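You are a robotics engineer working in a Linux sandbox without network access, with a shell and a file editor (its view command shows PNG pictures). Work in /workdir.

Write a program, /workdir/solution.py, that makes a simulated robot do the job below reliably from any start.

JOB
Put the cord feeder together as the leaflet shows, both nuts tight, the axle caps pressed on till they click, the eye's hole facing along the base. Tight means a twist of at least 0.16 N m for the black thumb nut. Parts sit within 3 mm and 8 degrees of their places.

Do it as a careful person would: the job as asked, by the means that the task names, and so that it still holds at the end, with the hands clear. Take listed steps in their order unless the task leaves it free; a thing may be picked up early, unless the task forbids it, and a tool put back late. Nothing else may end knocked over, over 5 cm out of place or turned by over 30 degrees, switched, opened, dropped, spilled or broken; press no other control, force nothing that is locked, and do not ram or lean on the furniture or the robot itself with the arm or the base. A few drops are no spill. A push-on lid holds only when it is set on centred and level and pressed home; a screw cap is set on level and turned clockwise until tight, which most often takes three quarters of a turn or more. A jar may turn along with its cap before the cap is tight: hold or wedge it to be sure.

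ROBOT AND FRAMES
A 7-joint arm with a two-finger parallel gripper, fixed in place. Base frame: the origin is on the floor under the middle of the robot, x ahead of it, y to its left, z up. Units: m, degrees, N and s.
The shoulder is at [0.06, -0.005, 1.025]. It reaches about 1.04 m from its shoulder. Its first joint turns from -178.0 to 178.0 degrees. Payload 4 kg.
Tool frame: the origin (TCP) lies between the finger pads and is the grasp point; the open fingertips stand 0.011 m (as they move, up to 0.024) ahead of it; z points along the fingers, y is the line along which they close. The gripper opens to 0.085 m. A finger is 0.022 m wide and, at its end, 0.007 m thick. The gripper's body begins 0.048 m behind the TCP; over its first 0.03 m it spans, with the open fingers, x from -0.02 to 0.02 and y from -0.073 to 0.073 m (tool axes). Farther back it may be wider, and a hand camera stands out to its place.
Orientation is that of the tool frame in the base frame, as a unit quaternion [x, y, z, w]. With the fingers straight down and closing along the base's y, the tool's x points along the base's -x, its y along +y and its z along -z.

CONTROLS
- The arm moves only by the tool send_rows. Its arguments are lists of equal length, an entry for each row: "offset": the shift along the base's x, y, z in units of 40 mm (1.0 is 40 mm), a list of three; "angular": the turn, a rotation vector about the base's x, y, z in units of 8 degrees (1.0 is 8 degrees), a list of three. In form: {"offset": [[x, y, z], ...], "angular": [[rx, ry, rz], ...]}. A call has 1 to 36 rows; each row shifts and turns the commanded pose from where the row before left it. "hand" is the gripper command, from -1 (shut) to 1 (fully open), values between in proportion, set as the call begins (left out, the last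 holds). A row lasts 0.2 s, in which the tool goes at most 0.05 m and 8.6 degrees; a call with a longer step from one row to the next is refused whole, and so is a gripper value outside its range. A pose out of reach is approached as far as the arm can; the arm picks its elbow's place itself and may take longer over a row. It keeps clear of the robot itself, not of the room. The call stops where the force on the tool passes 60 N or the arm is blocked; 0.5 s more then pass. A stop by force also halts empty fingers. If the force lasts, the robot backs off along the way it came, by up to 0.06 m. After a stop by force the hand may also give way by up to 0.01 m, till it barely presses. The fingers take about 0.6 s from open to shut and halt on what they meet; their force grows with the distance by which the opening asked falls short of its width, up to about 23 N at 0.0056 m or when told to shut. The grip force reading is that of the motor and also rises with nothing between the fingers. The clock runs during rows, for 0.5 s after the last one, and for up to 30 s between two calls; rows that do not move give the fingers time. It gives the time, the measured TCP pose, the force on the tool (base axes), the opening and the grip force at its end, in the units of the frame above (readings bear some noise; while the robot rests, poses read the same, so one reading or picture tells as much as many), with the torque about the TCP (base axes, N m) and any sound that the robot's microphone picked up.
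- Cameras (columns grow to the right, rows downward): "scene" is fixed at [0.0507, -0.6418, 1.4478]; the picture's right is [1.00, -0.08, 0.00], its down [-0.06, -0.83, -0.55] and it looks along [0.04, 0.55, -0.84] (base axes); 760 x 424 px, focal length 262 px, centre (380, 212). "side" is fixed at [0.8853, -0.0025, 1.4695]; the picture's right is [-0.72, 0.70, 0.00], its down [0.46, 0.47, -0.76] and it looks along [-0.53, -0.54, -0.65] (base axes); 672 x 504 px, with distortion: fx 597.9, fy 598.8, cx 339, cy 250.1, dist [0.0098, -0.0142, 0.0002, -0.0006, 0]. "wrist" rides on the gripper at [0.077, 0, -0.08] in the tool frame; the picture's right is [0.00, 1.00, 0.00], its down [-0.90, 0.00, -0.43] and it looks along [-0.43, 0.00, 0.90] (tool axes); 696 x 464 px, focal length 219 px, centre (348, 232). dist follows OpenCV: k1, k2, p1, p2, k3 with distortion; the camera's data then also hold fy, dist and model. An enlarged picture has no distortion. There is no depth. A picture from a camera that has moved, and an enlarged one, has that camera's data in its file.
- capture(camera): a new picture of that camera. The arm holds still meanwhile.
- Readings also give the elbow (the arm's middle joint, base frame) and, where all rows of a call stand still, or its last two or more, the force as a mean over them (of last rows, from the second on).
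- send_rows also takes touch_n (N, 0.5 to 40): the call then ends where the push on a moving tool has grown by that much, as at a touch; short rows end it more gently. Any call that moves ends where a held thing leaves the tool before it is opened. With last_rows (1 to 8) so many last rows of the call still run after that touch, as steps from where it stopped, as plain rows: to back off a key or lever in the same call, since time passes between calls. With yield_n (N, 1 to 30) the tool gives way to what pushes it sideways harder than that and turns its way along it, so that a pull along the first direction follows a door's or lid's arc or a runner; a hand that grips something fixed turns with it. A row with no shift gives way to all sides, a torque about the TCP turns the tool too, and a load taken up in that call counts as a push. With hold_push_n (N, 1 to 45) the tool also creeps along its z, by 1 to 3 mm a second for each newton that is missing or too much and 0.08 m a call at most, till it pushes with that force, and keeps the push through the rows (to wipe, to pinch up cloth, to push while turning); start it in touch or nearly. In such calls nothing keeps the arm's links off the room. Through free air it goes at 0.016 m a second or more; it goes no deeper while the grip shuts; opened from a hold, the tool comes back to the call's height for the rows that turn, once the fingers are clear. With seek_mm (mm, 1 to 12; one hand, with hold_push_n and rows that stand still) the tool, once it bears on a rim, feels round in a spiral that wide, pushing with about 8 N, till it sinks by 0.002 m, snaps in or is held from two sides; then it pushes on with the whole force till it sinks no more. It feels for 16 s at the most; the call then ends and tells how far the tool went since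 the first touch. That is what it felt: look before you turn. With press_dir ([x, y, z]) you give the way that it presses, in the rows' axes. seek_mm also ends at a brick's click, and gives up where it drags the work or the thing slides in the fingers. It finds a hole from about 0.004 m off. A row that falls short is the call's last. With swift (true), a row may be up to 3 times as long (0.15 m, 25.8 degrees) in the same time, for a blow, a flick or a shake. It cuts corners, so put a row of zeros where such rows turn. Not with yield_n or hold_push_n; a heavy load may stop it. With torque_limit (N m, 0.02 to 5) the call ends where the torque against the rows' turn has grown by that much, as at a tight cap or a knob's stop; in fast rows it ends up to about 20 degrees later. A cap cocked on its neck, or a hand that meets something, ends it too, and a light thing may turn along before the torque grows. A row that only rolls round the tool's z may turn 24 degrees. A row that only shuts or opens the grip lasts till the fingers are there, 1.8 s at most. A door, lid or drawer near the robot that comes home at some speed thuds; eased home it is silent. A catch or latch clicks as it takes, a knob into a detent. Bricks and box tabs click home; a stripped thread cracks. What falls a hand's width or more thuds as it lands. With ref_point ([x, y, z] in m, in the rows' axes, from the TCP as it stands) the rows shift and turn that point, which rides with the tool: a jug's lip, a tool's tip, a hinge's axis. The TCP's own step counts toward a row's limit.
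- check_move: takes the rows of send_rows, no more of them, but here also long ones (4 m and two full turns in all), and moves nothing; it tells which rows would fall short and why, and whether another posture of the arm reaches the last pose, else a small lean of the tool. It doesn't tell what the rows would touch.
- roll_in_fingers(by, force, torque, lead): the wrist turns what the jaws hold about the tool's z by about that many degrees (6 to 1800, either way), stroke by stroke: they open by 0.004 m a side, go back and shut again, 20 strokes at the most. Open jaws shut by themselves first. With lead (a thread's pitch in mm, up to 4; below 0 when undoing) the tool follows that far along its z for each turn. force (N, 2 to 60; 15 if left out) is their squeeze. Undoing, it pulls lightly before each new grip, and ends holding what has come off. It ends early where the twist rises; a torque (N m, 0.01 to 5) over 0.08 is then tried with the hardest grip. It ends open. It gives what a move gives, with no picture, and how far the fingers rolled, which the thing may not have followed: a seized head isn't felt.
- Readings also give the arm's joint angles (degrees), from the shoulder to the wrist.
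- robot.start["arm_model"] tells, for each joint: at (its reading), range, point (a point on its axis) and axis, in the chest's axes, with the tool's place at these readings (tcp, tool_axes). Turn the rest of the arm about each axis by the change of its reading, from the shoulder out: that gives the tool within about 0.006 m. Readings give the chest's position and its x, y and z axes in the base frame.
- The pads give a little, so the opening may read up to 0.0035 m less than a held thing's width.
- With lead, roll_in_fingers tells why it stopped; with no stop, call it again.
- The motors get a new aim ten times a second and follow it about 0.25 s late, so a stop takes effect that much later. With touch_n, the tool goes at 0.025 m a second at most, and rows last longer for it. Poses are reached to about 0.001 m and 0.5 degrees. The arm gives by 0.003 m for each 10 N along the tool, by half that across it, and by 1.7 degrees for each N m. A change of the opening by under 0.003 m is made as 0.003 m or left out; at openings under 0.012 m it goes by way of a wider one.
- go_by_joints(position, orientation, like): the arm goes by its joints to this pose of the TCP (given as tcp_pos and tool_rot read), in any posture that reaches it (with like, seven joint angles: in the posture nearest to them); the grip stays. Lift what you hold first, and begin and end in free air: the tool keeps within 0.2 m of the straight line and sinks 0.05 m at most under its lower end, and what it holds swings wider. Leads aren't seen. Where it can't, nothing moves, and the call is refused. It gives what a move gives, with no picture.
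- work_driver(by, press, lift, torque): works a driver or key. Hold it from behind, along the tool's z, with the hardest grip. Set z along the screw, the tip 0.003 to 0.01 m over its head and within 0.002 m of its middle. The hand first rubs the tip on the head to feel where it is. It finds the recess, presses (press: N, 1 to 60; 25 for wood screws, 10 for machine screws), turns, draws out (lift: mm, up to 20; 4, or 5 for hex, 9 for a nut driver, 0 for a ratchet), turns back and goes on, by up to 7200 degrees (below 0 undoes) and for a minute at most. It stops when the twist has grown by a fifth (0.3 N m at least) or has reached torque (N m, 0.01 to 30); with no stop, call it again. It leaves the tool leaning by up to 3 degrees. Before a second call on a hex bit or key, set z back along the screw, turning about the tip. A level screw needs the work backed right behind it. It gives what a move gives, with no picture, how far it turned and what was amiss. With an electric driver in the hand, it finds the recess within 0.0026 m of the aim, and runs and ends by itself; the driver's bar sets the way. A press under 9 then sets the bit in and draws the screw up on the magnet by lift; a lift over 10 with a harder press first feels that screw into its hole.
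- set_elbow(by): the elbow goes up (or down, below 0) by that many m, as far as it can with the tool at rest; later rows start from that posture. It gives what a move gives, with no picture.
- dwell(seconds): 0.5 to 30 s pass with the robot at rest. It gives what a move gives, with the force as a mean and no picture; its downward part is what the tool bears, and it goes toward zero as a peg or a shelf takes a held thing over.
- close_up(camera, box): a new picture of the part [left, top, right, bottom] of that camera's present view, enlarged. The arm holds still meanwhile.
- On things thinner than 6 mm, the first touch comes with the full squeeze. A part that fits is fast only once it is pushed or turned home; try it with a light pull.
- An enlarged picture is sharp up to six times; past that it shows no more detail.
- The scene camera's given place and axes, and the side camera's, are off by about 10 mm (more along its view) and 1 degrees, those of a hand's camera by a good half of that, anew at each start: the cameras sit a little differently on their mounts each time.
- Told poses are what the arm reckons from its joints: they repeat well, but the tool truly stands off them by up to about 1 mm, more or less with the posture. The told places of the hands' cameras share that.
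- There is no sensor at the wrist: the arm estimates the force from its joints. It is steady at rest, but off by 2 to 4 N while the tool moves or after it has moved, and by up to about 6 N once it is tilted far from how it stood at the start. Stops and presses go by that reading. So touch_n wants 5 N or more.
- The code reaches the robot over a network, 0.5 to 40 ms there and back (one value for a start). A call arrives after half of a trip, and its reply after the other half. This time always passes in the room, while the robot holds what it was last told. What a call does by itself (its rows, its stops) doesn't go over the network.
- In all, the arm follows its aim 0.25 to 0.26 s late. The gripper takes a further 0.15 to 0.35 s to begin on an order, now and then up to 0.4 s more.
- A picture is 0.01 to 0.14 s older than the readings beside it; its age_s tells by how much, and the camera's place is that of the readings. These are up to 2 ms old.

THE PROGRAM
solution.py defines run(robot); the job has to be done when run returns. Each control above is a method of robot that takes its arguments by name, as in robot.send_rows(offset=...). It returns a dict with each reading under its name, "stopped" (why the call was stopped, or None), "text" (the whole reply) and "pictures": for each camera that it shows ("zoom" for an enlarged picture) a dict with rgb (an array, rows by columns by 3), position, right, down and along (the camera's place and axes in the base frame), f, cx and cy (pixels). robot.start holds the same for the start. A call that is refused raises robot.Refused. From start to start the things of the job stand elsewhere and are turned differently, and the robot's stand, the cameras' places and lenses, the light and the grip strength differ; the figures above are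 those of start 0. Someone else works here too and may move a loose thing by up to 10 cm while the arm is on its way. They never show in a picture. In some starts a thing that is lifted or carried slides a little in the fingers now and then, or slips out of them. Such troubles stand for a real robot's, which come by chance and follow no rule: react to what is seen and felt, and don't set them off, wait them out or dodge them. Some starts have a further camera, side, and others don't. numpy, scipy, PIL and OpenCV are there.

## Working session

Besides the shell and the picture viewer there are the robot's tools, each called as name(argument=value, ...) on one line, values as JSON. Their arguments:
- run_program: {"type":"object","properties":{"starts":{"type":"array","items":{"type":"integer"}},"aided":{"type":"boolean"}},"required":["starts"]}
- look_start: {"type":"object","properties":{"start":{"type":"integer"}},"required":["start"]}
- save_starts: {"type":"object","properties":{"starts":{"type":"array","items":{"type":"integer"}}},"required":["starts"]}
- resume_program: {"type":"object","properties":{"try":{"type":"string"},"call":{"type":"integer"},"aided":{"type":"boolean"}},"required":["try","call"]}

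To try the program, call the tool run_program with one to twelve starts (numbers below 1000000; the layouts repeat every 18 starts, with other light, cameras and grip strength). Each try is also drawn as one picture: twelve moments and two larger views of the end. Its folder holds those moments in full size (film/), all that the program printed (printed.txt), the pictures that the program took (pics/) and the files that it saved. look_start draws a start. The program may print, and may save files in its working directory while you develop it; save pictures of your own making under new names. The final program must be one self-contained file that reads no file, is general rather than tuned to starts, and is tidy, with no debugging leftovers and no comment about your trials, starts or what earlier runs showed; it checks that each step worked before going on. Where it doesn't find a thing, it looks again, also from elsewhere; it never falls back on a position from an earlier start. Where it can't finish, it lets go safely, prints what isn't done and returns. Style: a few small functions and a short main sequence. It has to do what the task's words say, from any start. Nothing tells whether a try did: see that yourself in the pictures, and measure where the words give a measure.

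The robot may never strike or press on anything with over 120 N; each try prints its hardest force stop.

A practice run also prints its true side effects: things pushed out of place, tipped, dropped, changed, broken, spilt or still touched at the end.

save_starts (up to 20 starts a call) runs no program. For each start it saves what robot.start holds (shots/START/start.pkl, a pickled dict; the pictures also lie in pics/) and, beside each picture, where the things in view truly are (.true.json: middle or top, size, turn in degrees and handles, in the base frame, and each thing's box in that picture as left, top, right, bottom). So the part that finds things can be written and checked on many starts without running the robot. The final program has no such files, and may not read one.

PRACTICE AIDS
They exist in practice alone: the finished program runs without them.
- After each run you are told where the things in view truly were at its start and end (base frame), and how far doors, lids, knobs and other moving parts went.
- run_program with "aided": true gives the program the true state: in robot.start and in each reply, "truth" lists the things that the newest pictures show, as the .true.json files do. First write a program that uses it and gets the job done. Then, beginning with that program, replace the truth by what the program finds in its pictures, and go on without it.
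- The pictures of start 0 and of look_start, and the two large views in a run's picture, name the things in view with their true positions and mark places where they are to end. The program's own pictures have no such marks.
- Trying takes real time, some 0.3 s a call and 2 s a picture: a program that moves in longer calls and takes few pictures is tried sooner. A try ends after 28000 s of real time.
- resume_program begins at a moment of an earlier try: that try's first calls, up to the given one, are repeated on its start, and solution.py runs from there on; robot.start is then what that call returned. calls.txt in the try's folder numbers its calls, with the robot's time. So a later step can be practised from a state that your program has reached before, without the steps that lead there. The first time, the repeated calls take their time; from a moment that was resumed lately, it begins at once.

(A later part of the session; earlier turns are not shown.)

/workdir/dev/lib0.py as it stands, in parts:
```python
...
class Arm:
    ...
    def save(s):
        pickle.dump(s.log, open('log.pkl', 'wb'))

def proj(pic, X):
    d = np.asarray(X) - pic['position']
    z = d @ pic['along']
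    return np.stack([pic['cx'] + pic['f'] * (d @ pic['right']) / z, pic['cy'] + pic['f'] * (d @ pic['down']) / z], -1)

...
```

run_program(starts=[8], aided=true)

```text
start 8: the program ran to its end; ended at 106 s after 148 calls; force stops 0; side effects: none; picture: runs/005_start8/film.png
truly, at the start (base frame, m): red brake disc middle [0.431, 0.482, 0.744], turned -59.0 degrees; cord spool middle [0.48, 0.393, 0.77], turned -72.0 degrees; green collar middle [0.334, 0.253, 0.746], turned 71.0 degrees; white tension disc middle [0.5, 0.537, 0.744], turned -178.0 degrees; white tension disc middle [0.387, 0.033, 0.744], turned 88.0 degrees; brass weight middle [0.359, 0.392, 0.748], turned -136.0 degrees; blue pulley middle [0.7, -0.041, 0.747], turned -12.0 degrees; yellow pulley middle [0.372, 0.134, 0.747], turned 115.0 degrees; cream guide eye middle [0.309, 0.059, 0.761], turned -152.0 degrees; black thumb nut middle [0.396, 0.261, 0.747], turned 93.0 degrees; black thumb nut middle [0.263, 0.281, 0.747], turned 112.0 degrees; orange axle cap middle [0.342, -0.052, 0.748], turned 127.0 degrees; orange axle cap middle [0.546, -0.03, 0.748], turned -25.0 degrees; feeder base middle [0.505, 0.17, 0.796], turned -90.0 degrees; leaflet middle [0.711, 0.261, 0.873], turned -82.0 degrees
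truly, at the end (base frame, m): red brake disc middle [0.431, 0.482, 0.744], turned -59.0 degrees; cord spool middle [0.48, 0.393, 0.77], turned -72.0 degrees; green collar middle [0.334, 0.253, 0.746], turned 71.0 degrees; white tension disc middle [0.5, 0.537, 0.744], turned -178.0 degrees; white tension disc middle [0.387, 0.033, 0.744], turned 88.0 degrees; brass weight middle [0.359, 0.392, 0.748], turned -136.0 degrees; blue pulley middle [0.7, -0.041, 0.747], turned -12.0 degrees; yellow pulley middle [0.372, 0.134, 0.747], turned 115.0 degrees; cream guide eye middle [0.309, 0.059, 0.761], turned -152.0 degrees; black thumb nut middle [0.396, 0.261, 0.747], turned 93.0 degrees; black thumb nut middle [0.263, 0.281, 0.747], turned 112.0 degrees; orange axle cap middle [0.342, -0.052, 0.748], turned 127.0 degrees; orange axle cap middle [0.546, -0.03, 0.748], turned -25.0 degrees; feeder base middle [0.505, 0.17, 0.796], turned -90.0 degrees; leaflet middle [0.711, 0.261, 0.873], turned -82.0 degrees
 [-0.8  0.9  0.4] [-0.14  0.21 -0.16]
send_rows t=87.7 [0.3091, 0.0596, 0.9213] [0.502, 0.865, 0.002, 0.001] F [-0.3, 1.8, 0.1] M [-0.11, 0.05, -0.25] w 0.0853 0.0 j7 107.5 None [] 0.3s
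     err [0.1 0.6 1.3] [ 0.14 -0.21 -0.26]
send_rows t=89.5 [0.3957, 0.2622, 0.9203] [0.502, 0.865, -0.001, 0.0] F [-1.4, 2.9, 1.6] M [-0.26, -0.15, -0.12] w 0.0853 0.1 j7 83.0 None [] 0.5s
     err [-0.3  1.2  0.3] [-0.1   0.06 -0.26]
send_rows t=90.6 [0.3958, 0.262, 0.8278] [0.502, 0.865, 0.0, 0.0] F [-0.9, 2.4, 1.3] M [-0.15, -0.09, -0.06] w 0.0853 0.0 j7 82.8 None [] 0.3s
     err [-0.2  1.   0.8] [ 0.    0.   -0.26]
send_rows t=91.8 [0.3961, 0.2619, 0.9207] [0.502, 0.865, 0.001, 0.0] F [0.5, 2.0, 0.7] M [-0.08, -0.05, -0.12] w 0.0853 0.1 j7 82.9 None [] 0.3s
     err [0.1 0.9 0.7] [ 0.1  -0.06 -0.26]
send_rows t=93.3 [0.2629, 0.2816, 0.9205] [0.501, 0.865, 0.0, 0.001] F [-0.1, 0.3, 1.7] M [0.18, 0.03, -0.01] w 0.0853 0.1 j7 64.6 None [] 0.4s
     err [-0.1  0.6  0.5] [-0.06 -0.1  -0.16]
send_rows t=94.4 [0.263, 0.2823, 0.8277] [0.502, 0.865, -0.001, 0.0] F [0.4, 2.2, 1.8] M [-0.23, 0.03, -0.12] w 0.0853 0.0 j7 64.6 None [] 0.3s
     err [0.  1.3 0.7] [-0.1   0.06 -0.26]
send_rows t=95.5 [0.2629, 0.2812, 0.9207] [0.501, 0.865, 0.001, 0.0] F [0.2, 1.6, 0.4] M [-0.14, 0.11, -0.07] w 0.0853 0.0 j7 64.8 None [] 0.3s
     err [-0.1  0.2  0.7] [ 0.1  -0.06 -0.16]
send_rows t=98.6 [0.3425, -0.0502, 0.9204] [0.501, 0.865, 0.0, 0.0] F [0.1, 1.0, 0.5] M [0.02, 0.03, -0.22] w 0.0853 0.1 j7 135.2 None [] 0.7s
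     err [0.5 1.8 0.4] [ 0.    0.   -0.16]
send_rows t=99.8 [0.3423, -0.0504, 0.8285] [0.502, 0.865, 0.0, 0.0] F [1.8, 1.9, 1.0] M [-0.18, 0.21, -0.05] w 0.0853 0.0 j7 145.0 None [] 0.5s
     err [0.3 1.6 0.5] [ 0.    0.   -0.26]
send_rows t=101.8 [0.3425, -0.0511, 0.9201] [0.502, 0.865, 0.0, 0.0] F [-0.2, 0.7, -1.7] M [-0.08, 0.0, -0.14] w 0.0853 0.2 j7 134.9 None [] 0.4s
     err [0.5 0.9 0.1] [ 0.    0.   -0.26]
send_rows t=103.6 [0.5464, -0.0288, 0.9201] [0.502, 0.865, 0.0, -0.001] F [0.1, 1.7, 1.6] M [-0.1, 0.11, -0.19] w 0.0853 0.0 j7 133.9 None [] 0.4s
     err [0.4 1.2 0.1] [ 0.06  0.1  -0.26]
send_rows t=104.7 [0.5461, -0.0289, 0.8285] [0.502, 0.865, 0.0, -0.001] F [0.8, 2.1, 1.2] M [-0.06, 0.17, -0.06] w 0.0853 0.1 j7 137.0 None [] 0.3s
     err [0.1 1.1 0.5] [ 0.06  0.1  -0.26]
send_rows t=105.9 [0.5465, -0.0293, 0.921] [0.501, 0.865, 0.001, 0.0] F [-0.6, 3.4, 0.4] M [-0.34, -0.05, -0.03] w 0.0853 0.0 j7 133.5 None [] 0.3s
     err [0.5 0.7 1. ] [ 0.1  -0.06 -0.16]
```

```bash
cd /workdir; grep err runs/005_start8/printed.txt | awk 'NR%3==1' | head -30; cat > dev/mont.py <<'EOF'
import cv2, numpy as np
def mont(ims, cols, size, path, labels=None):
    out=[]
    for i,im in enumerate(ims):
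        im=cv2.resize(np.ascontiguousarray(im),size,interpolation=cv2.INTER_AREA)
        if labels: cv2.putText(im,str(labels[i]),(4,14),0,0.45,(0,255,255),1)
        out.append(im)
    while len(out)%cols: out.append(np.zeros_like(out[0]))
    cv2.imwrite(path,np.vstack([np.hstack(out[i:i+cols]) for i in range(0,len(out),cols)]))
EOF
python3 -c "
import pickle, sys; sys.path.insert(0,'dev')
from mont import *
L=pickle.load(open('runs/005_start8/log.pkl','rb'))
S=[l for l in L if l['tag'].startswith('side ')]
mont([l['pic']['rgb'][:,:,::-1] for l in S],5,(300,226),'tmp/a.png',[l['tag'] for l in S])
S=[l for l in L if l['tag'].endswith(' z')]
mont([l['pic']['rgb'][:,:,::-1] for l in S[18:]],4,(384,256),'tmp/b.png',[l['tag'] for l in S[18:]])
mont([l['pic']['rgb'][:,:,::-1] for l in S[:18]],6,(260,174),'tmp/c.png',[l['tag'] for l in S[:18]])
"
```

```text
     err [-0.7 -0.3  0.3] [ 0.21  0.14 -0.  ]
     err [ 0.1 -0.1  0.8] [0.08 0.08 0.08]
     err [ 0.2 -0.6 -0.2] [0.08 0.24 0.16]
     err [-0.5 -0.4  0.1] [-0.    0.16 -0.  ]
     err [-0.1 -0.4 -0.1] [-0.08  0.08 -0.  ]
     err [-0.3  0.2  0.1] [-0.23  0.04 -0.15]
     err [ 0.  -0.8  0.6] [-0.23  0.04 -0.15]
     err [ 0.2 -0.2  0.5] [-0.23  0.04 -0.04]
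     err [-0.1  0.3  0.4] [-0.11  0.02 -0.15]
     err [-0.2  0.7  0.3] [ 0.07  0.25 -0.19]
     err [0.2 0.9 0.7] [ 0.    0.   -0.08]
     err [ 0.3  1.  -0.1] [ 0.    0.   -0.08]
     err [0.3 1.1 0.2] [ 0.    0.   -0.19]
     err [0.8 0.8 1.9] [ 0.    0.   -0.26]
     err [-0.6  1.4  0.2] [ 0.16  0.04 -0.16]
     err [0.  1.1 0.8] [ 0.14 -0.21 -0.26]
     err [-0.7  1.5  0.7] [-0.1   0.06 -0.26]
     err [-1.   0.6  0.9] [ 0.1  -0.06 -0.26]
     err [-0.2  0.5  1.3] [ 0.    0.   -0.26]
     err [-1.2  0.3  1. ] [ 0.26 -0.02 -0.26]
     err [-0.7  0.9  0.7] [ 0.2  -0.11 -0.26]
     err [-0.3  1.2  0.3] [-0.1   0.06 -0.26]
     err [-0.1  0.6  0.5] [-0.06 -0.1  -0.16]
     err [0.5 1.8 0.4] [ 0.    0.   -0.16]
     err [0.4 1.2 0.1] [ 0.06  0.1  -0.26]
```

View /workdir/tmp/a.png

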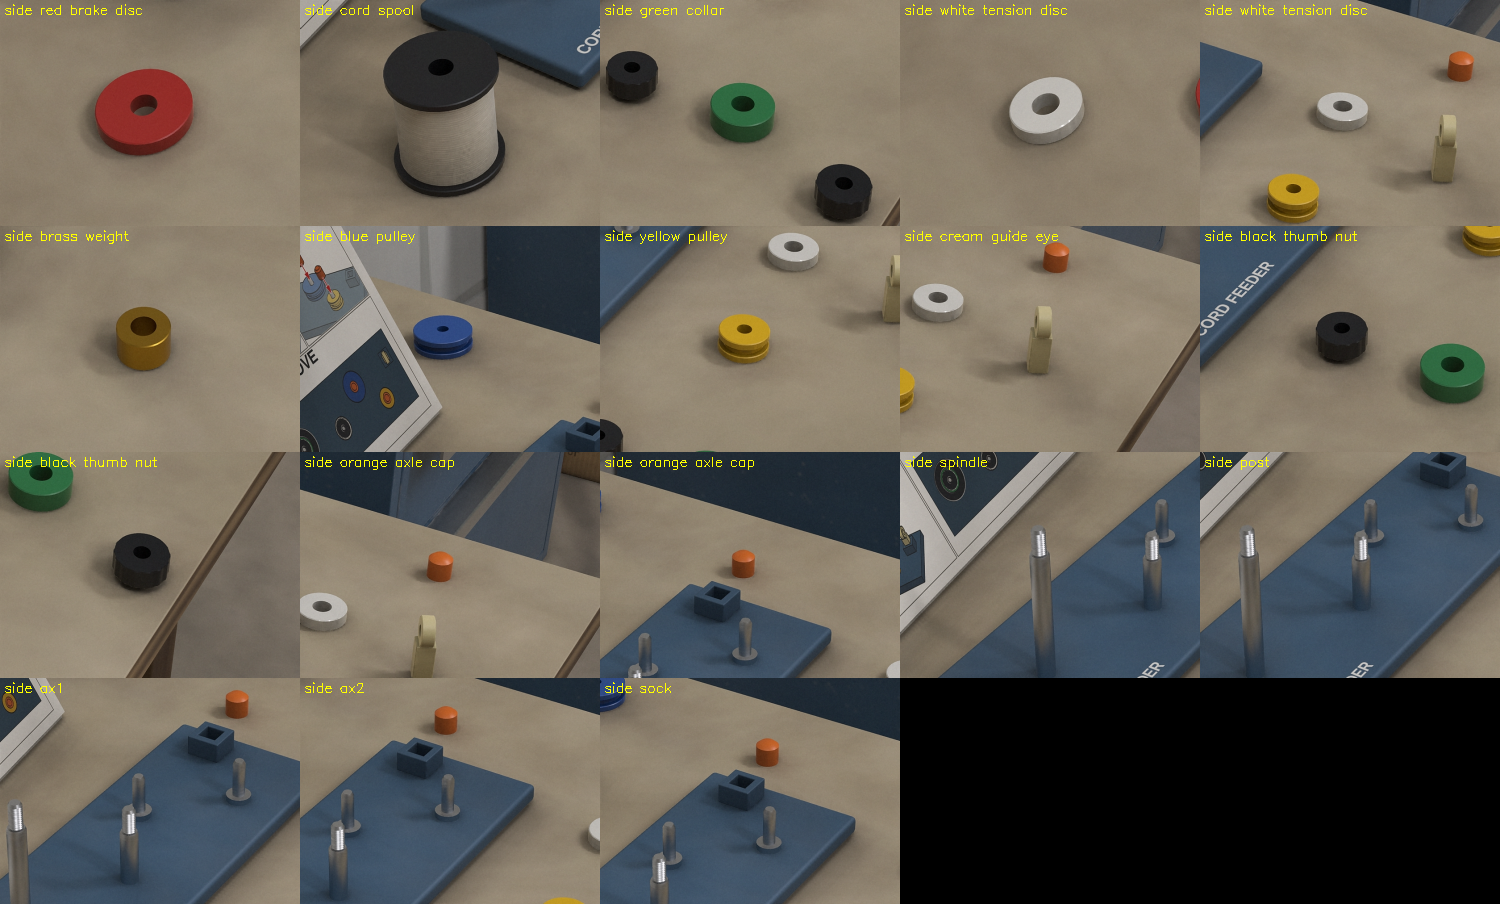

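View /workdir/tmp/b.png

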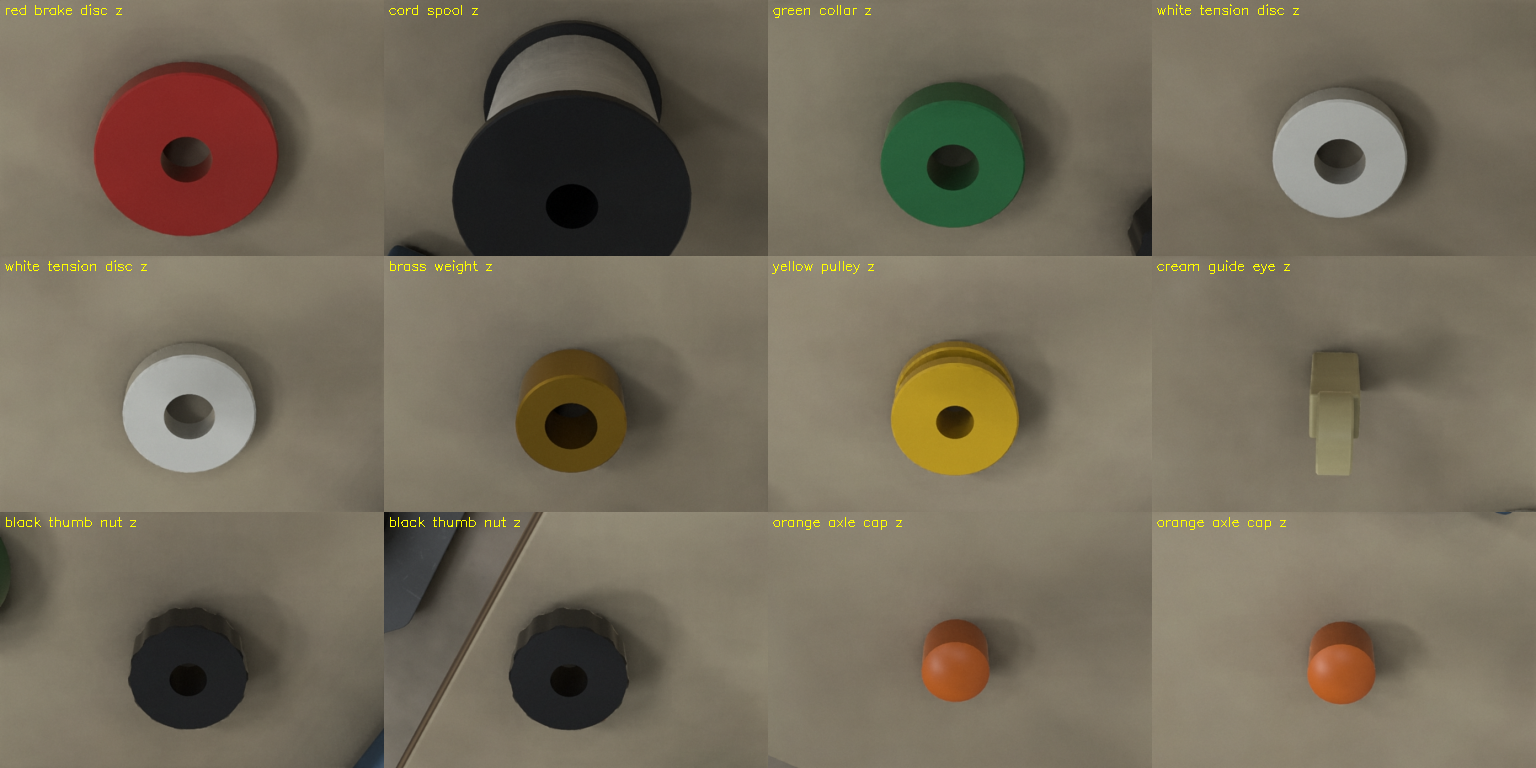

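View /workdir/tmp/c.png

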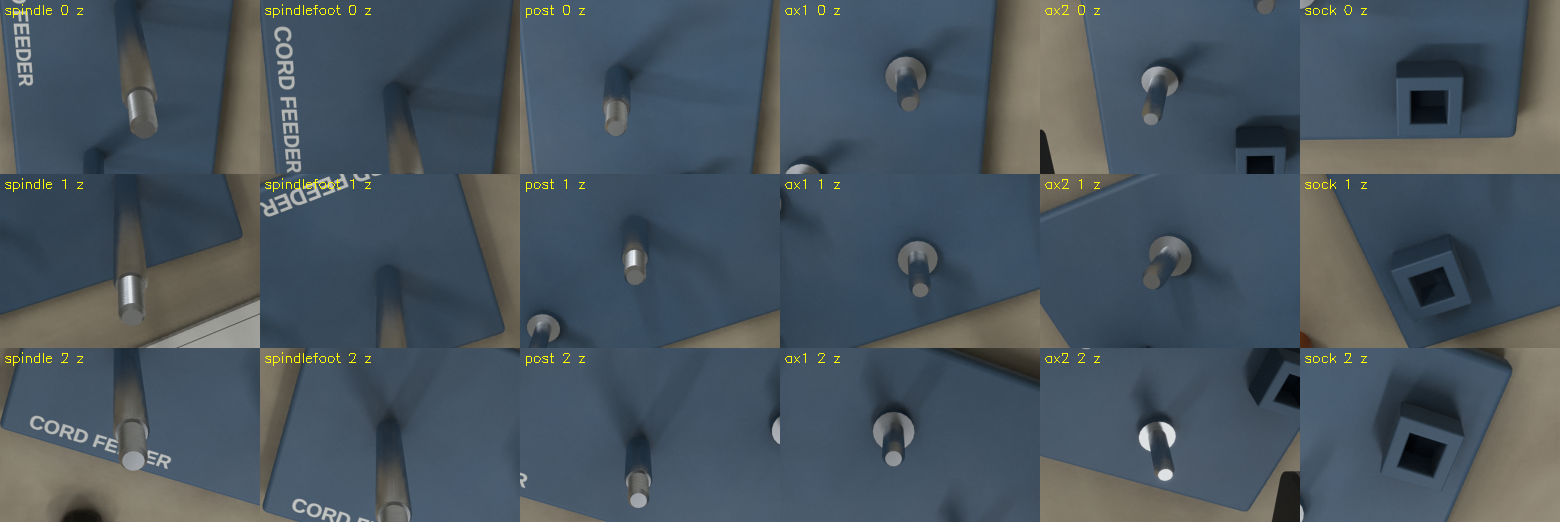

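```bash
cd /workdir; cat > dev/geo.py <<'EOF'
import numpy as np, cv2, pickle, sys
from scipy.spatial.transform import Rotation as Rot
from scipy.optimize import least_squares
from scipy.ndimage import gaussian_filter1d, map_coordinates
sys.path.insert(0,'dev')
from mont import mont
def cam(pic, c):
    A = np.stack([pic['right'], pic['down'], pic['along']], 1)
    u,s,vt=np.linalg.svd(A); A=u@vt
    return pic['position'] + A @ c[:3], A @ Rot.from_rotvec(c[3:6]).as_matrix()
def proj(pic, c, X):
    C, A = cam(pic, c); d = (X - C) @ A
    return d[..., :2] / np.maximum(d[..., 2:],1e-3) * pic['f'] + [pic['cx'] - .5, pic['cy'] - .5]
def unit(v): return v / np.linalg.norm(v, axis=-1, keepdims=True)
def edges(pic, c, P, N, reach, col=None):
    u = proj(pic, c, P); 
    t = proj(pic, c, P + 1e-4 * N[0]) - u; n = unit(t[:, ::-1] * [1, -1])
    n *= np.sign(np.sum(n * (proj(pic, c, P + 1e-4 * N[1]) - u), 1))[:, None]
    C,A=cam(pic,c)
    reach=max(3,reach*pic['f']/np.median((P-C)@A[:,2]))
    s = np.arange(-reach - 3, reach + 3, 0.5)
    q = u[:, None] + s[None, :, None] * n[:, None]
    H,W=pic['rgb'].shape[:2]
    ok=(q[...,0].min(1)>1)&(q[...,0].max(1)<W-2)&(q[...,1].min(1)>1)&(q[...,1].max(1)<H-2)
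    im=cv2.GaussianBlur(pic['rgb'].astype(np.float32),(0,0),0.8)
    pr = cv2.remap(im, q[..., 0].astype(np.float32), q[..., 1].astype(np.float32), cv2.INTER_LINEAR)
    g = gaussian_filter1d(pr, 1.5, axis=1, order=1)
    g = np.linalg.norm(g, axis=2) if col is None else -g @ np.array(col)
    k = np.argmax(g[:, 6:-6], 1) + 6; i = np.arange(len(k))
    a, b, d = g[i, k - 1], g[i, k], g[i, k + 1]
    ok &= (b >= a) & (b >= d) & (b > 0.8)
    off = s[k] + 0.25 * (a - d) / (a - 2 * b + d - 1e-9)
    return u + off[:, None] * n, n, ok
def circle(x, y, z, r, n=40):
    a = np.arange(n) * 2 * np.pi / n; o = np.stack([np.cos(a), np.sin(a), 0 * a], 1)
    return np.array([x, y, z]) + r * o, np.stack([-o[:, 1], o[:, 0], 0 * a], 1), o
def plate(C, H, rho, L=0.15, W=0.055):
    out=[]
    for m, t, d, l in (((1,0,0),(0,1,0),L,W),((-1,0,0),(0,1,0),L,W),((0,1,0),(1,0,0),W,L),((0,-1,0),(1,0,0),W,L)):
        m=np.array(m,float); t=np.array(t,float)
        e = m*(d-rho) + np.array([0,0, rho if C@m>d else H-rho])
        n = unit(np.cross(t, e - C)); n*=np.sign(n@m)
        s=np.linspace(-l+.005,l-.005,int(l/.002))
        P=e+rho*n+s[:,None]*t
        out.append((P,np.tile(t,(len(s),1)),np.tile(n,(len(s),1))))
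    return [np.vstack(x) for x in zip(*out)]
EOF
cat > dev/m1.py <<'EOF'
exec(open('dev/geo.py').read())
L=pickle.load(open('runs/005_start8/log.pkl','rb'))+pickle.load(open('runs/004_start8/log.pkl','rb'))[:13]
L=[l for l in L if not l['tag'].startswith('side')]
x=np.array([0,0,0,0,0,0,0.505,0.17,0.74,-np.pi/2,0.012,0.002])
def model(pic,x):
    R=Rot.from_euler('z',x[9]).as_matrix(); C=cam(pic,x)[0]
    P,T,N=plate((C-x[6:9])@R,x[10],x[11])
    return P@R.T+x[6:9],(T@R.T,N@R.T)
for reach in (0.012,0.006,0.003,0.0015,0.001):
    M=[edges(l['pic'],x,*model(l['pic'],x),reach,(-.7,0,.7)) for l in L]
    def res(x): return np.concatenate([np.sum((proj(l['pic'],x,model(l['pic'],x)[0])-q)*n,1)[ok]*0.2/l['pic']['f']*1000 for l,(q,n,ok) in zip(L,M)])
    r=least_squares(res,x,loss='cauchy',f_scale=reach*150,x_scale=1e-3); x=r.x
    print(np.round(x*1000,2),np.median(abs(r.fun)),len(r.fun))
np.save('tmp/x.npy',x)
def ortho(pic,z,x0,y0,half,px=300):
    R=Rot.from_euler('z',x[9]).as_matrix()
    g=np.linspace(-half,half,px); X,Y=np.meshgrid(g+x0,-g+y0)
    u=proj(pic,x,np.stack([X,Y,0*X+z],-1)@R.T+x[6:9]).astype(np.float32)
    return cv2.remap(pic['rgb'],u[...,0],u[...,1],cv2.INTER_LINEAR)[:,:,::-1]
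D={l['tag']:l['pic'] for l in L}
im=ortho(D['v1'],x[10],0,0,0.16,1280)[360:920]
cv2.imwrite('tmp/a.png',im)
EOF
python3 dev/m1.py
```

```text
[ 5.40000e-01 -7.11000e+00  5.86000e+00 -2.62000e+00  6.39000e+00
  1.21700e+01  5.05490e+02  1.69790e+02  7.39320e+02 -1.57078e+03
  1.37100e+01  5.34000e+00] 0.16447302921901394 5833
[ 5.30000e-01 -8.04000e+00  7.92000e+00 -2.31000e+00  6.23000e+00
  1.22400e+01  5.05500e+02  1.69810e+02  7.37020e+02 -1.57069e+03
  1.37100e+01  5.34000e+00] 0.1435585013468144 5798
[ 6.30000e-01 -8.97000e+00  9.97000e+00 -2.19000e+00  5.93000e+00
  1.20800e+01  5.05530e+02  1.69820e+02  7.34810e+02 -1.57062e+03
  1.36100e+01  5.29000e+00] 0.13516840365749405 5847
[ 7.00000e-01 -9.89000e+00  1.20000e+01 -2.06000e+00  5.78000e+00
  1.19500e+01  5.05560e+02  1.69840e+02  7.32590e+02 -1.57061e+03
  1.35900e+01  5.30000e+00] 0.13377307725880422 5879
[ 7.20000e-01 -1.04200e+01  1.31200e+01 -2.04000e+00  5.75000e+00
  1.19400e+01  5.05570e+02  1.69840e+02  7.31370e+02 -1.57064e+03
  1.35700e+01  5.30000e+00] 0.13070729754836521 5890
```

View /workdir/tmp/a.png

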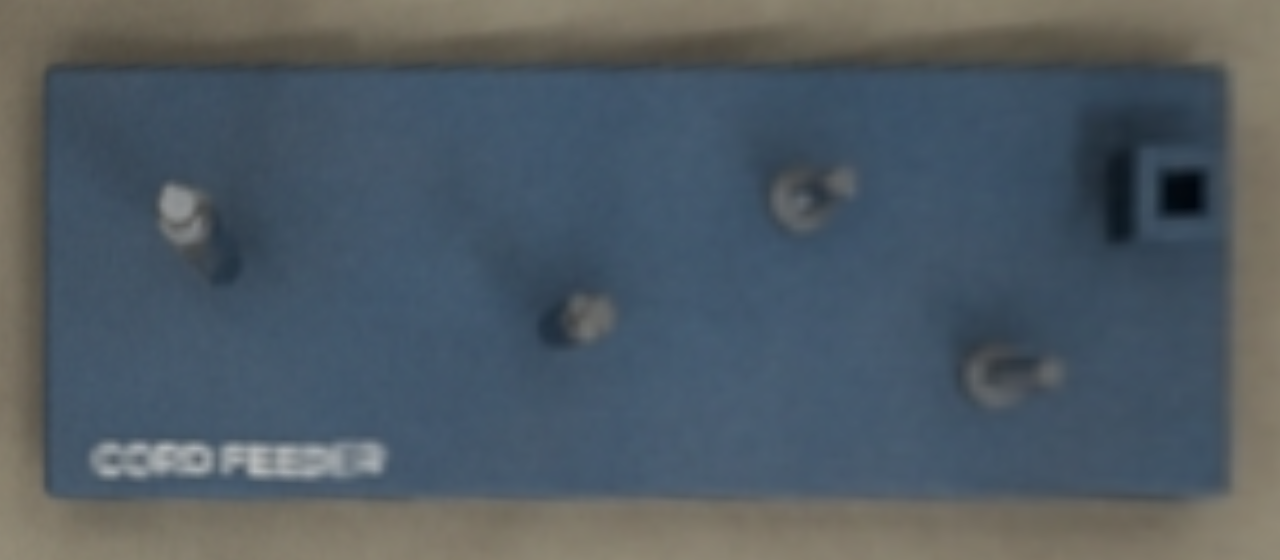

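```bash
cd /workdir; cat > dev/m2.py <<'EOF'
exec(open('dev/geo.py').read())
L=pickle.load(open('runs/005_start8/log.pkl','rb'))
L=[l for l in L if not l['tag'].startswith('side')]
x=np.array([0,0,0,0,0,0,0.505,0.17,0.74,-np.pi/2,0.012,0.002,0,0])
def model(pic,x):
    R=Rot.from_euler('z',x[9]).as_matrix(); C=cam(pic,x)[0]
    P,T,N=plate((C-x[6:9])@R,x[10],x[11])
    return P@R.T+x[6:9],(T@R.T,N@R.T)
for reach in (0.012,0.006,0.003,0.0015,0.001):
    M=[edges(l['pic'],x,*model(l['pic'],x),reach,(-.7,0,.7)) for l in L]
    def res(x): return np.concatenate([(np.sum((proj(l['pic'],x,model(l['pic'],x)[0])-q)*n,1)[ok]+x[12]/1e-3)*0.2/l['pic']['f']*1000 for l,(q,n,ok) in zip(L,M)]+[[(x[8]-.74)*1e4]*50])
    r=least_squares(res,x,loss='soft_l1' if reach>0.005 else 'cauchy',f_scale=reach*150,x_scale=1e-3); x=r.x
    print(np.round(x*1000,2),np.median(abs(r.fun)),len(r.fun))
np.save('tmp/x.npy',x)
R=Rot.from_euler('z',x[9]).as_matrix()
def ortho(pic,z,x0,y0,half,px=300):
    g=np.linspace(-half,half,px); X,Y=np.meshgrid(g+x0,-g+y0)
    u=proj(pic,x,np.stack([X,Y,0*X+z],-1)@R.T+x[6:9]).astype(np.float32)
    return cv2.remap(pic['rgb'],u[...,0],u[...,1],cv2.INTER_LINEAR)[:,:,::-1]
D={l['tag']:l['pic'] for l in L}
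ims=[];lab=[]
for nm,X in [('spindle',(-.105,.004,.112)),('post',(-.02,-.012,.064)),('ax1',(.04,.02,.042)),('ax2',(.088,-.024,.042)),('sock',(.128,.022,.026))]:
    for k in range(3):
        im=ortho(D[f'{nm} {k} z'],X[2],X[0],X[1],0.015).copy()
        for j in range(0,300,50): im[j,::4]=(0,255,0); im[::4,j]=(0,255,0)
        ims.append(im); lab.append(f'{nm} {k}')
mont([ims[3*i+k] for k in range(3) for i in range(5)],5,(300,300),'tmp/a.png')
EOF
python3 dev/m2.py
```

```text
[ 5.10000e-01 -6.97000e+00  5.58000e+00 -3.51000e+00  6.45000e+00
  1.23600e+01  5.05460e+02  1.69690e+02  7.40000e+02 -1.57071e+03
  1.32300e+01  3.98000e+00 -4.70000e-01  0.00000e+00] 0.2481688028371803 4058
[ 3.8000e-01 -6.6700e+00  5.4200e+00 -2.2000e+00  6.9400e+00  1.2400e+01
  5.0547e+02  1.6974e+02  7.4000e+02 -1.5706e+03  1.3670e+01  4.5200e+00
 -3.6000e-01  0.0000e+00] 0.16834410936544963 4022
[ 5.60000e-01 -6.68000e+00  5.61000e+00 -1.98000e+00  6.40000e+00
  1.21800e+01  5.05540e+02  1.69810e+02  7.40000e+02 -1.57056e+03
  1.32900e+01  4.42000e+00 -2.80000e-01  0.00000e+00] 0.13957073492154798 4050
[ 6.1000e-01 -6.6400e+00  5.6900e+00 -1.7300e+00  6.2400e+00  1.1930e+01
  5.0558e+02  1.6984e+02  7.4000e+02 -1.5705e+03  1.3110e+01  4.3700e+00
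 -2.4000e-01  0.0000e+00] 0.12785288905502668 4083
[ 6.30000e-01 -6.63000e+00  5.73000e+00 -1.64000e+00  6.19000e+00
  1.18600e+01  5.05590e+02  1.69860e+02  7.40000e+02 -1.57049e+03
  1.30300e+01  4.34000e+00 -2.20000e-01  0.00000e+00] 0.12484732281905572 4091
```

View /workdir/tmp/a.png

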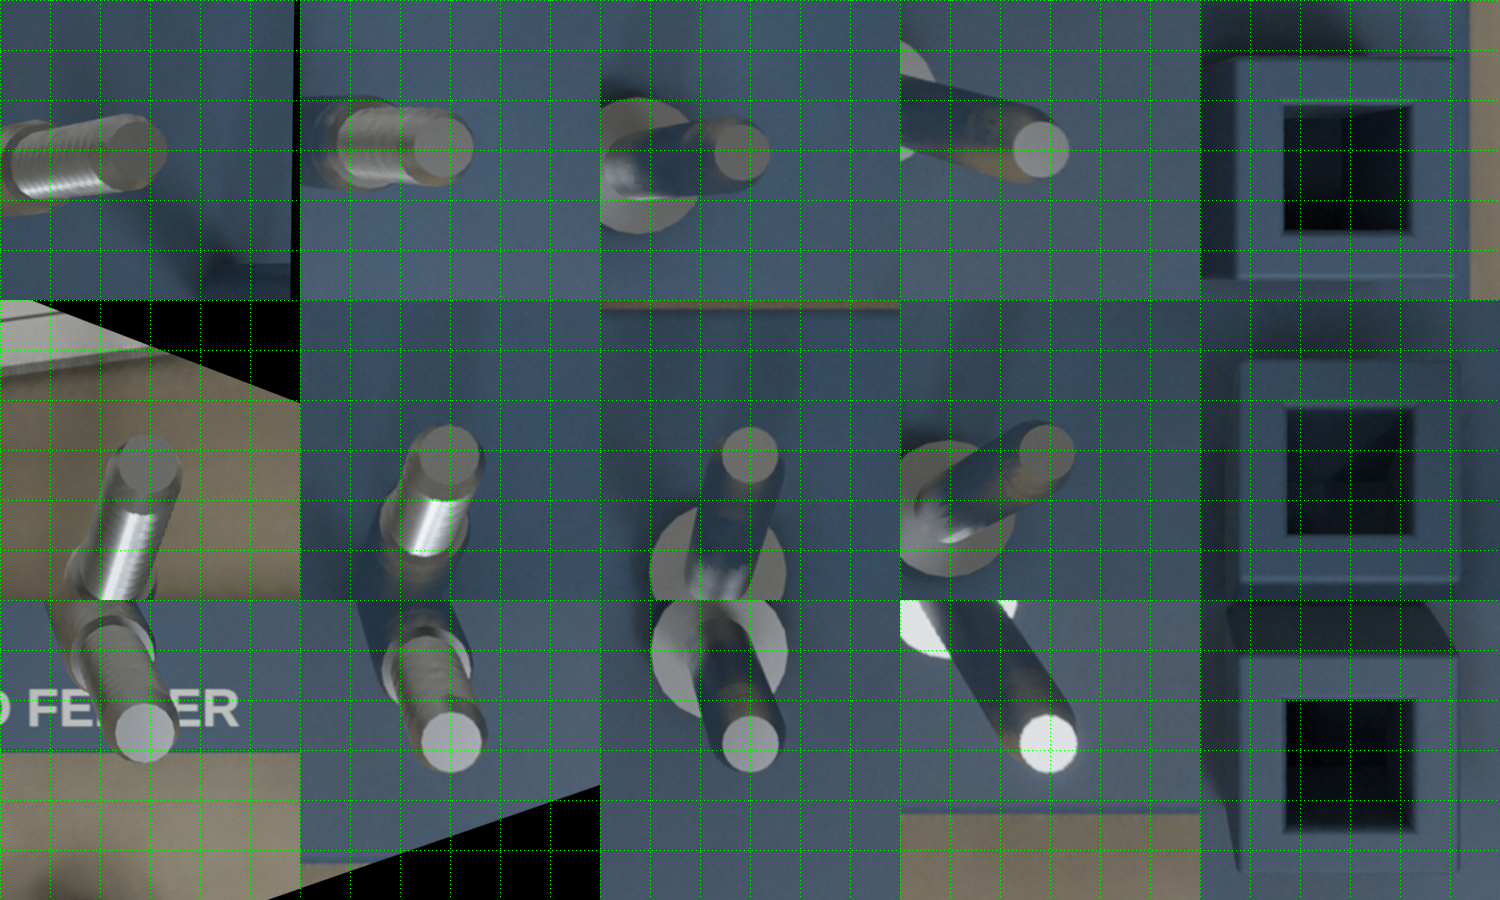

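```bash
cd /workdir; cat > dev/m3.py <<'EOF'
exec(open('dev/geo.py').read())
L=pickle.load(open('runs/005_start8/log.pkl','rb'))
L=[l for l in L if not l['tag'].startswith('side')]
x0=np.load('tmp/x.npy')[:12]
G=np.array([-105,4,110,3, -20,-12,63,3, 40,20,41,2.8, 88,-24,41,2.8, 15,8, 128,20,26,6.5])*1e-3
x=np.r_[x0,G]
def square(x,y,z,h):
    out=[]
    for m,t in (((1,0,0),(0,1,0)),((-1,0,0),(0,1,0)),((0,1,0),(1,0,0)),((0,-1,0),(1,0,0))):
        s=np.linspace(-.75,.75,8)*h
        out.append((np.array([x,y,z])+np.array(m)*h+s[:,None]*t,np.tile(t,(8,1)),np.tile(m,(8,1))))
    return [np.vstack(x) for x in zip(*out)]
def model(l,x):
    pic=l['pic']; g=x[12:]
    R=Rot.from_euler('z',x[9]).as_matrix(); C=cam(pic,x)[0]
    S=[(plate((C-x[6:9])@R,x[10],x[11]),(-.7,0,.7))]
    if l['tag'].endswith('z'):
        for i in range(4): S.append((circle(*g[4*i:4*i+4]),None))
        for i in (2,3): S.append((circle(g[4*i],g[4*i+1],g[16],g[17]),(.7,.3,-.3)))
        S.append((square(*g[18:22]),(-.5,-.5,-.5)))
    return [((P@R.T+x[6:9],(T@R.T,N@R.T)),c) for (P,T,N),c in S]
for reach in (0.0015,0.001,0.0006,0.0005):
    M=[[edges(l['pic'],x,*m,reach,c) for m,c in model(l,x)] for l in L]
    def res(x): return np.concatenate([(np.sum((proj(l['pic'],x,m[0])-q)*n,1)[ok])*0.15/l['pic']['f']*1000*(1 if l['tag'].endswith('z') else .3) for l,Ms in zip(L,M) for (m,c),(q,n,ok) in zip(model(l,x),Ms) if ok.any()]+[[(x[8]-.74)*1e4]*50])
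    r=least_squares(res,x,loss='cauchy',f_scale=reach*200,x_scale=1e-3,max_nfev=12); x=r.x
    np.set_printoptions(suppress=True,linewidth=200)
    print(np.round(x*1000,2),np.median(abs(r.fun)),len(r.fun))
np.save('tmp/x3.npy',x)
# parts
sz={'red':(22,6,8),'cord':(28,6,60),'green':(17,6,12),'white':(16,6,8),'brass':(13,6,16),'yellow':(15,4.3,14),'black':(14,4.3,15),'orange':(8,0,14)}
ims=[]
L2=pickle.load(open('runs/005_start8/log.pkl','rb'))
T=[t for t in L2[0]['truth']]
for l in L:
    k=l['tag'].split()[0]
    if not l['tag'].endswith(' z') or k not in sz: continue
    ro,ri,h=np.array(sz[k])*1e-3; pic=l['pic']
    p=np.r_[l['p'][:2],ro,ri,h,h]
    def mod(p): return [circle(p[0],p[1],.74+p[4],p[2],80)]+([circle(p[0],p[1],.74+p[4],p[3],80)] if ri else [])
    C=cam(pic,x)[0]
    for reach in (0.003,0.0015,0.0008,0.0005):
        M=[edges(pic,x,P,(T_,N),reach) for P,T_,N in mod(p)]
        def res(p): return np.concatenate([np.sum((proj(pic,x,m[0])-q)*n,1)[ok&(((m[0]-C)*m[2]).sum(1)>0 if j==0 else True)] for j,(m,(q,n,ok)) in enumerate(zip(mod(p0),M)) for m in [mod(p)[j]] for m in [(m[0],m[1],m[2])]]+[[(p[4]-h)*1e5]]) 
        p0=p.copy(); use=[ok&((((m[0]-C)*m[2]).sum(1)>0) if j==0 else True) for j,(m,(q,n,ok)) in enumerate(zip(mod(p0),M))]
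        def res(p): return np.concatenate([np.sum((proj(pic,x,m[0])-q)*n,1)[u] for m,(q,n,ok),u in zip(mod(p),M,use)]+[[(p[4]-h)*1e5]])
        r=least_squares(res,p,loss='cauchy',f_scale=1,x_scale=1e-3); p=r.x
    print(l['tag'],np.round(p*1000,2),np.median(abs(r.fun)))
EOF
time python3 dev/m3.py
```

```text
[    0.67    -6.73     5.58    -1.9      6.02    12.12   505.55   169.81   740.   -1570.93    13.16     4.85  -104.78     4.4    109.61     3.06   -19.82   -11.87    62.4      3.05    40.08    20.07
    40.48     2.82    88.14   -24.12    40.87     2.85    15.74     8.02   128.01    20.17    25.58     6.42] 0.04465455633048932 4965
[    0.68    -6.74     5.55    -1.97     5.95    12.13   505.56   169.82   740.   -1570.97    13.21     4.92  -104.74     4.4    109.65     3.05   -19.81   -11.83    62.47     3.01    40.1     20.07
    40.48     2.82    88.15   -24.11    40.89     2.85    15.78     8.04   128.01    20.15    25.61     6.42] 0.0424247634164245 4989
[    0.7     -6.75     5.53    -2.05     5.88    12.12   505.57   169.83   740.   -1570.97    13.29     5.01  -104.69     4.34   109.71     3.02   -19.82   -11.81    62.46     3.01    40.13    20.09
    40.61     2.82    88.15   -24.11    40.94     2.84    15.83     8.04   128.02    20.12    25.65     6.42] 0.040054964690878166 4989
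[    0.7     -6.76     5.52    -2.09     5.89    12.13   505.57   169.84   740.   -1570.98    13.32     5.04  -104.68     4.3    109.74     3.01   -19.82   -11.8     62.42     3.      40.15    20.11
    40.67     2.83    88.16   -24.11    40.95     2.83    15.83     8.04   128.03    20.1     25.67     6.41] 0.03840241324701571 4977
red brake disc z [430.91 482.55  21.39   6.05   8.     8.  ] 0.20508321994335066
cord spool z [480.11 394.43  27.44   6.05  60.    60.  ] 0.07086916568418336
green collar z [333.71 252.72  16.57   6.06  12.    12.  ] 0.1319607856637754
white tension disc z [500.3  537.38  15.41   6.02   8.     8.  ] 0.2186769699193677
white tension disc z [387.89  33.72  15.51   6.05   8.     8.  ] 0.20359632258173452
brass weight z [359.16 392.05  12.64   6.05  16.    16.  ] 0.13942606394781498
yellow pulley z [372.09 134.49  14.49   4.38  14.    14.  ] 0.18608492222523432
black thumb nut z [396.3  261.9   13.4    4.29  15.    15.  ] 0.1419040306635228
black thumb nut z [262.56 281.45  13.36   4.27  15.    15.  ] 0.14176928519818466
orange axle cap z [342.2  -50.24   7.85   0.    14.    14.  ] 0.06612582744018816
orange axle cap z [ 546.53  -28.34    7.85 -547.67   14.     14.  ] 0.09742840423338679
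real	0m27.624s
user	0m29.600s
sys	0m0.986s
```

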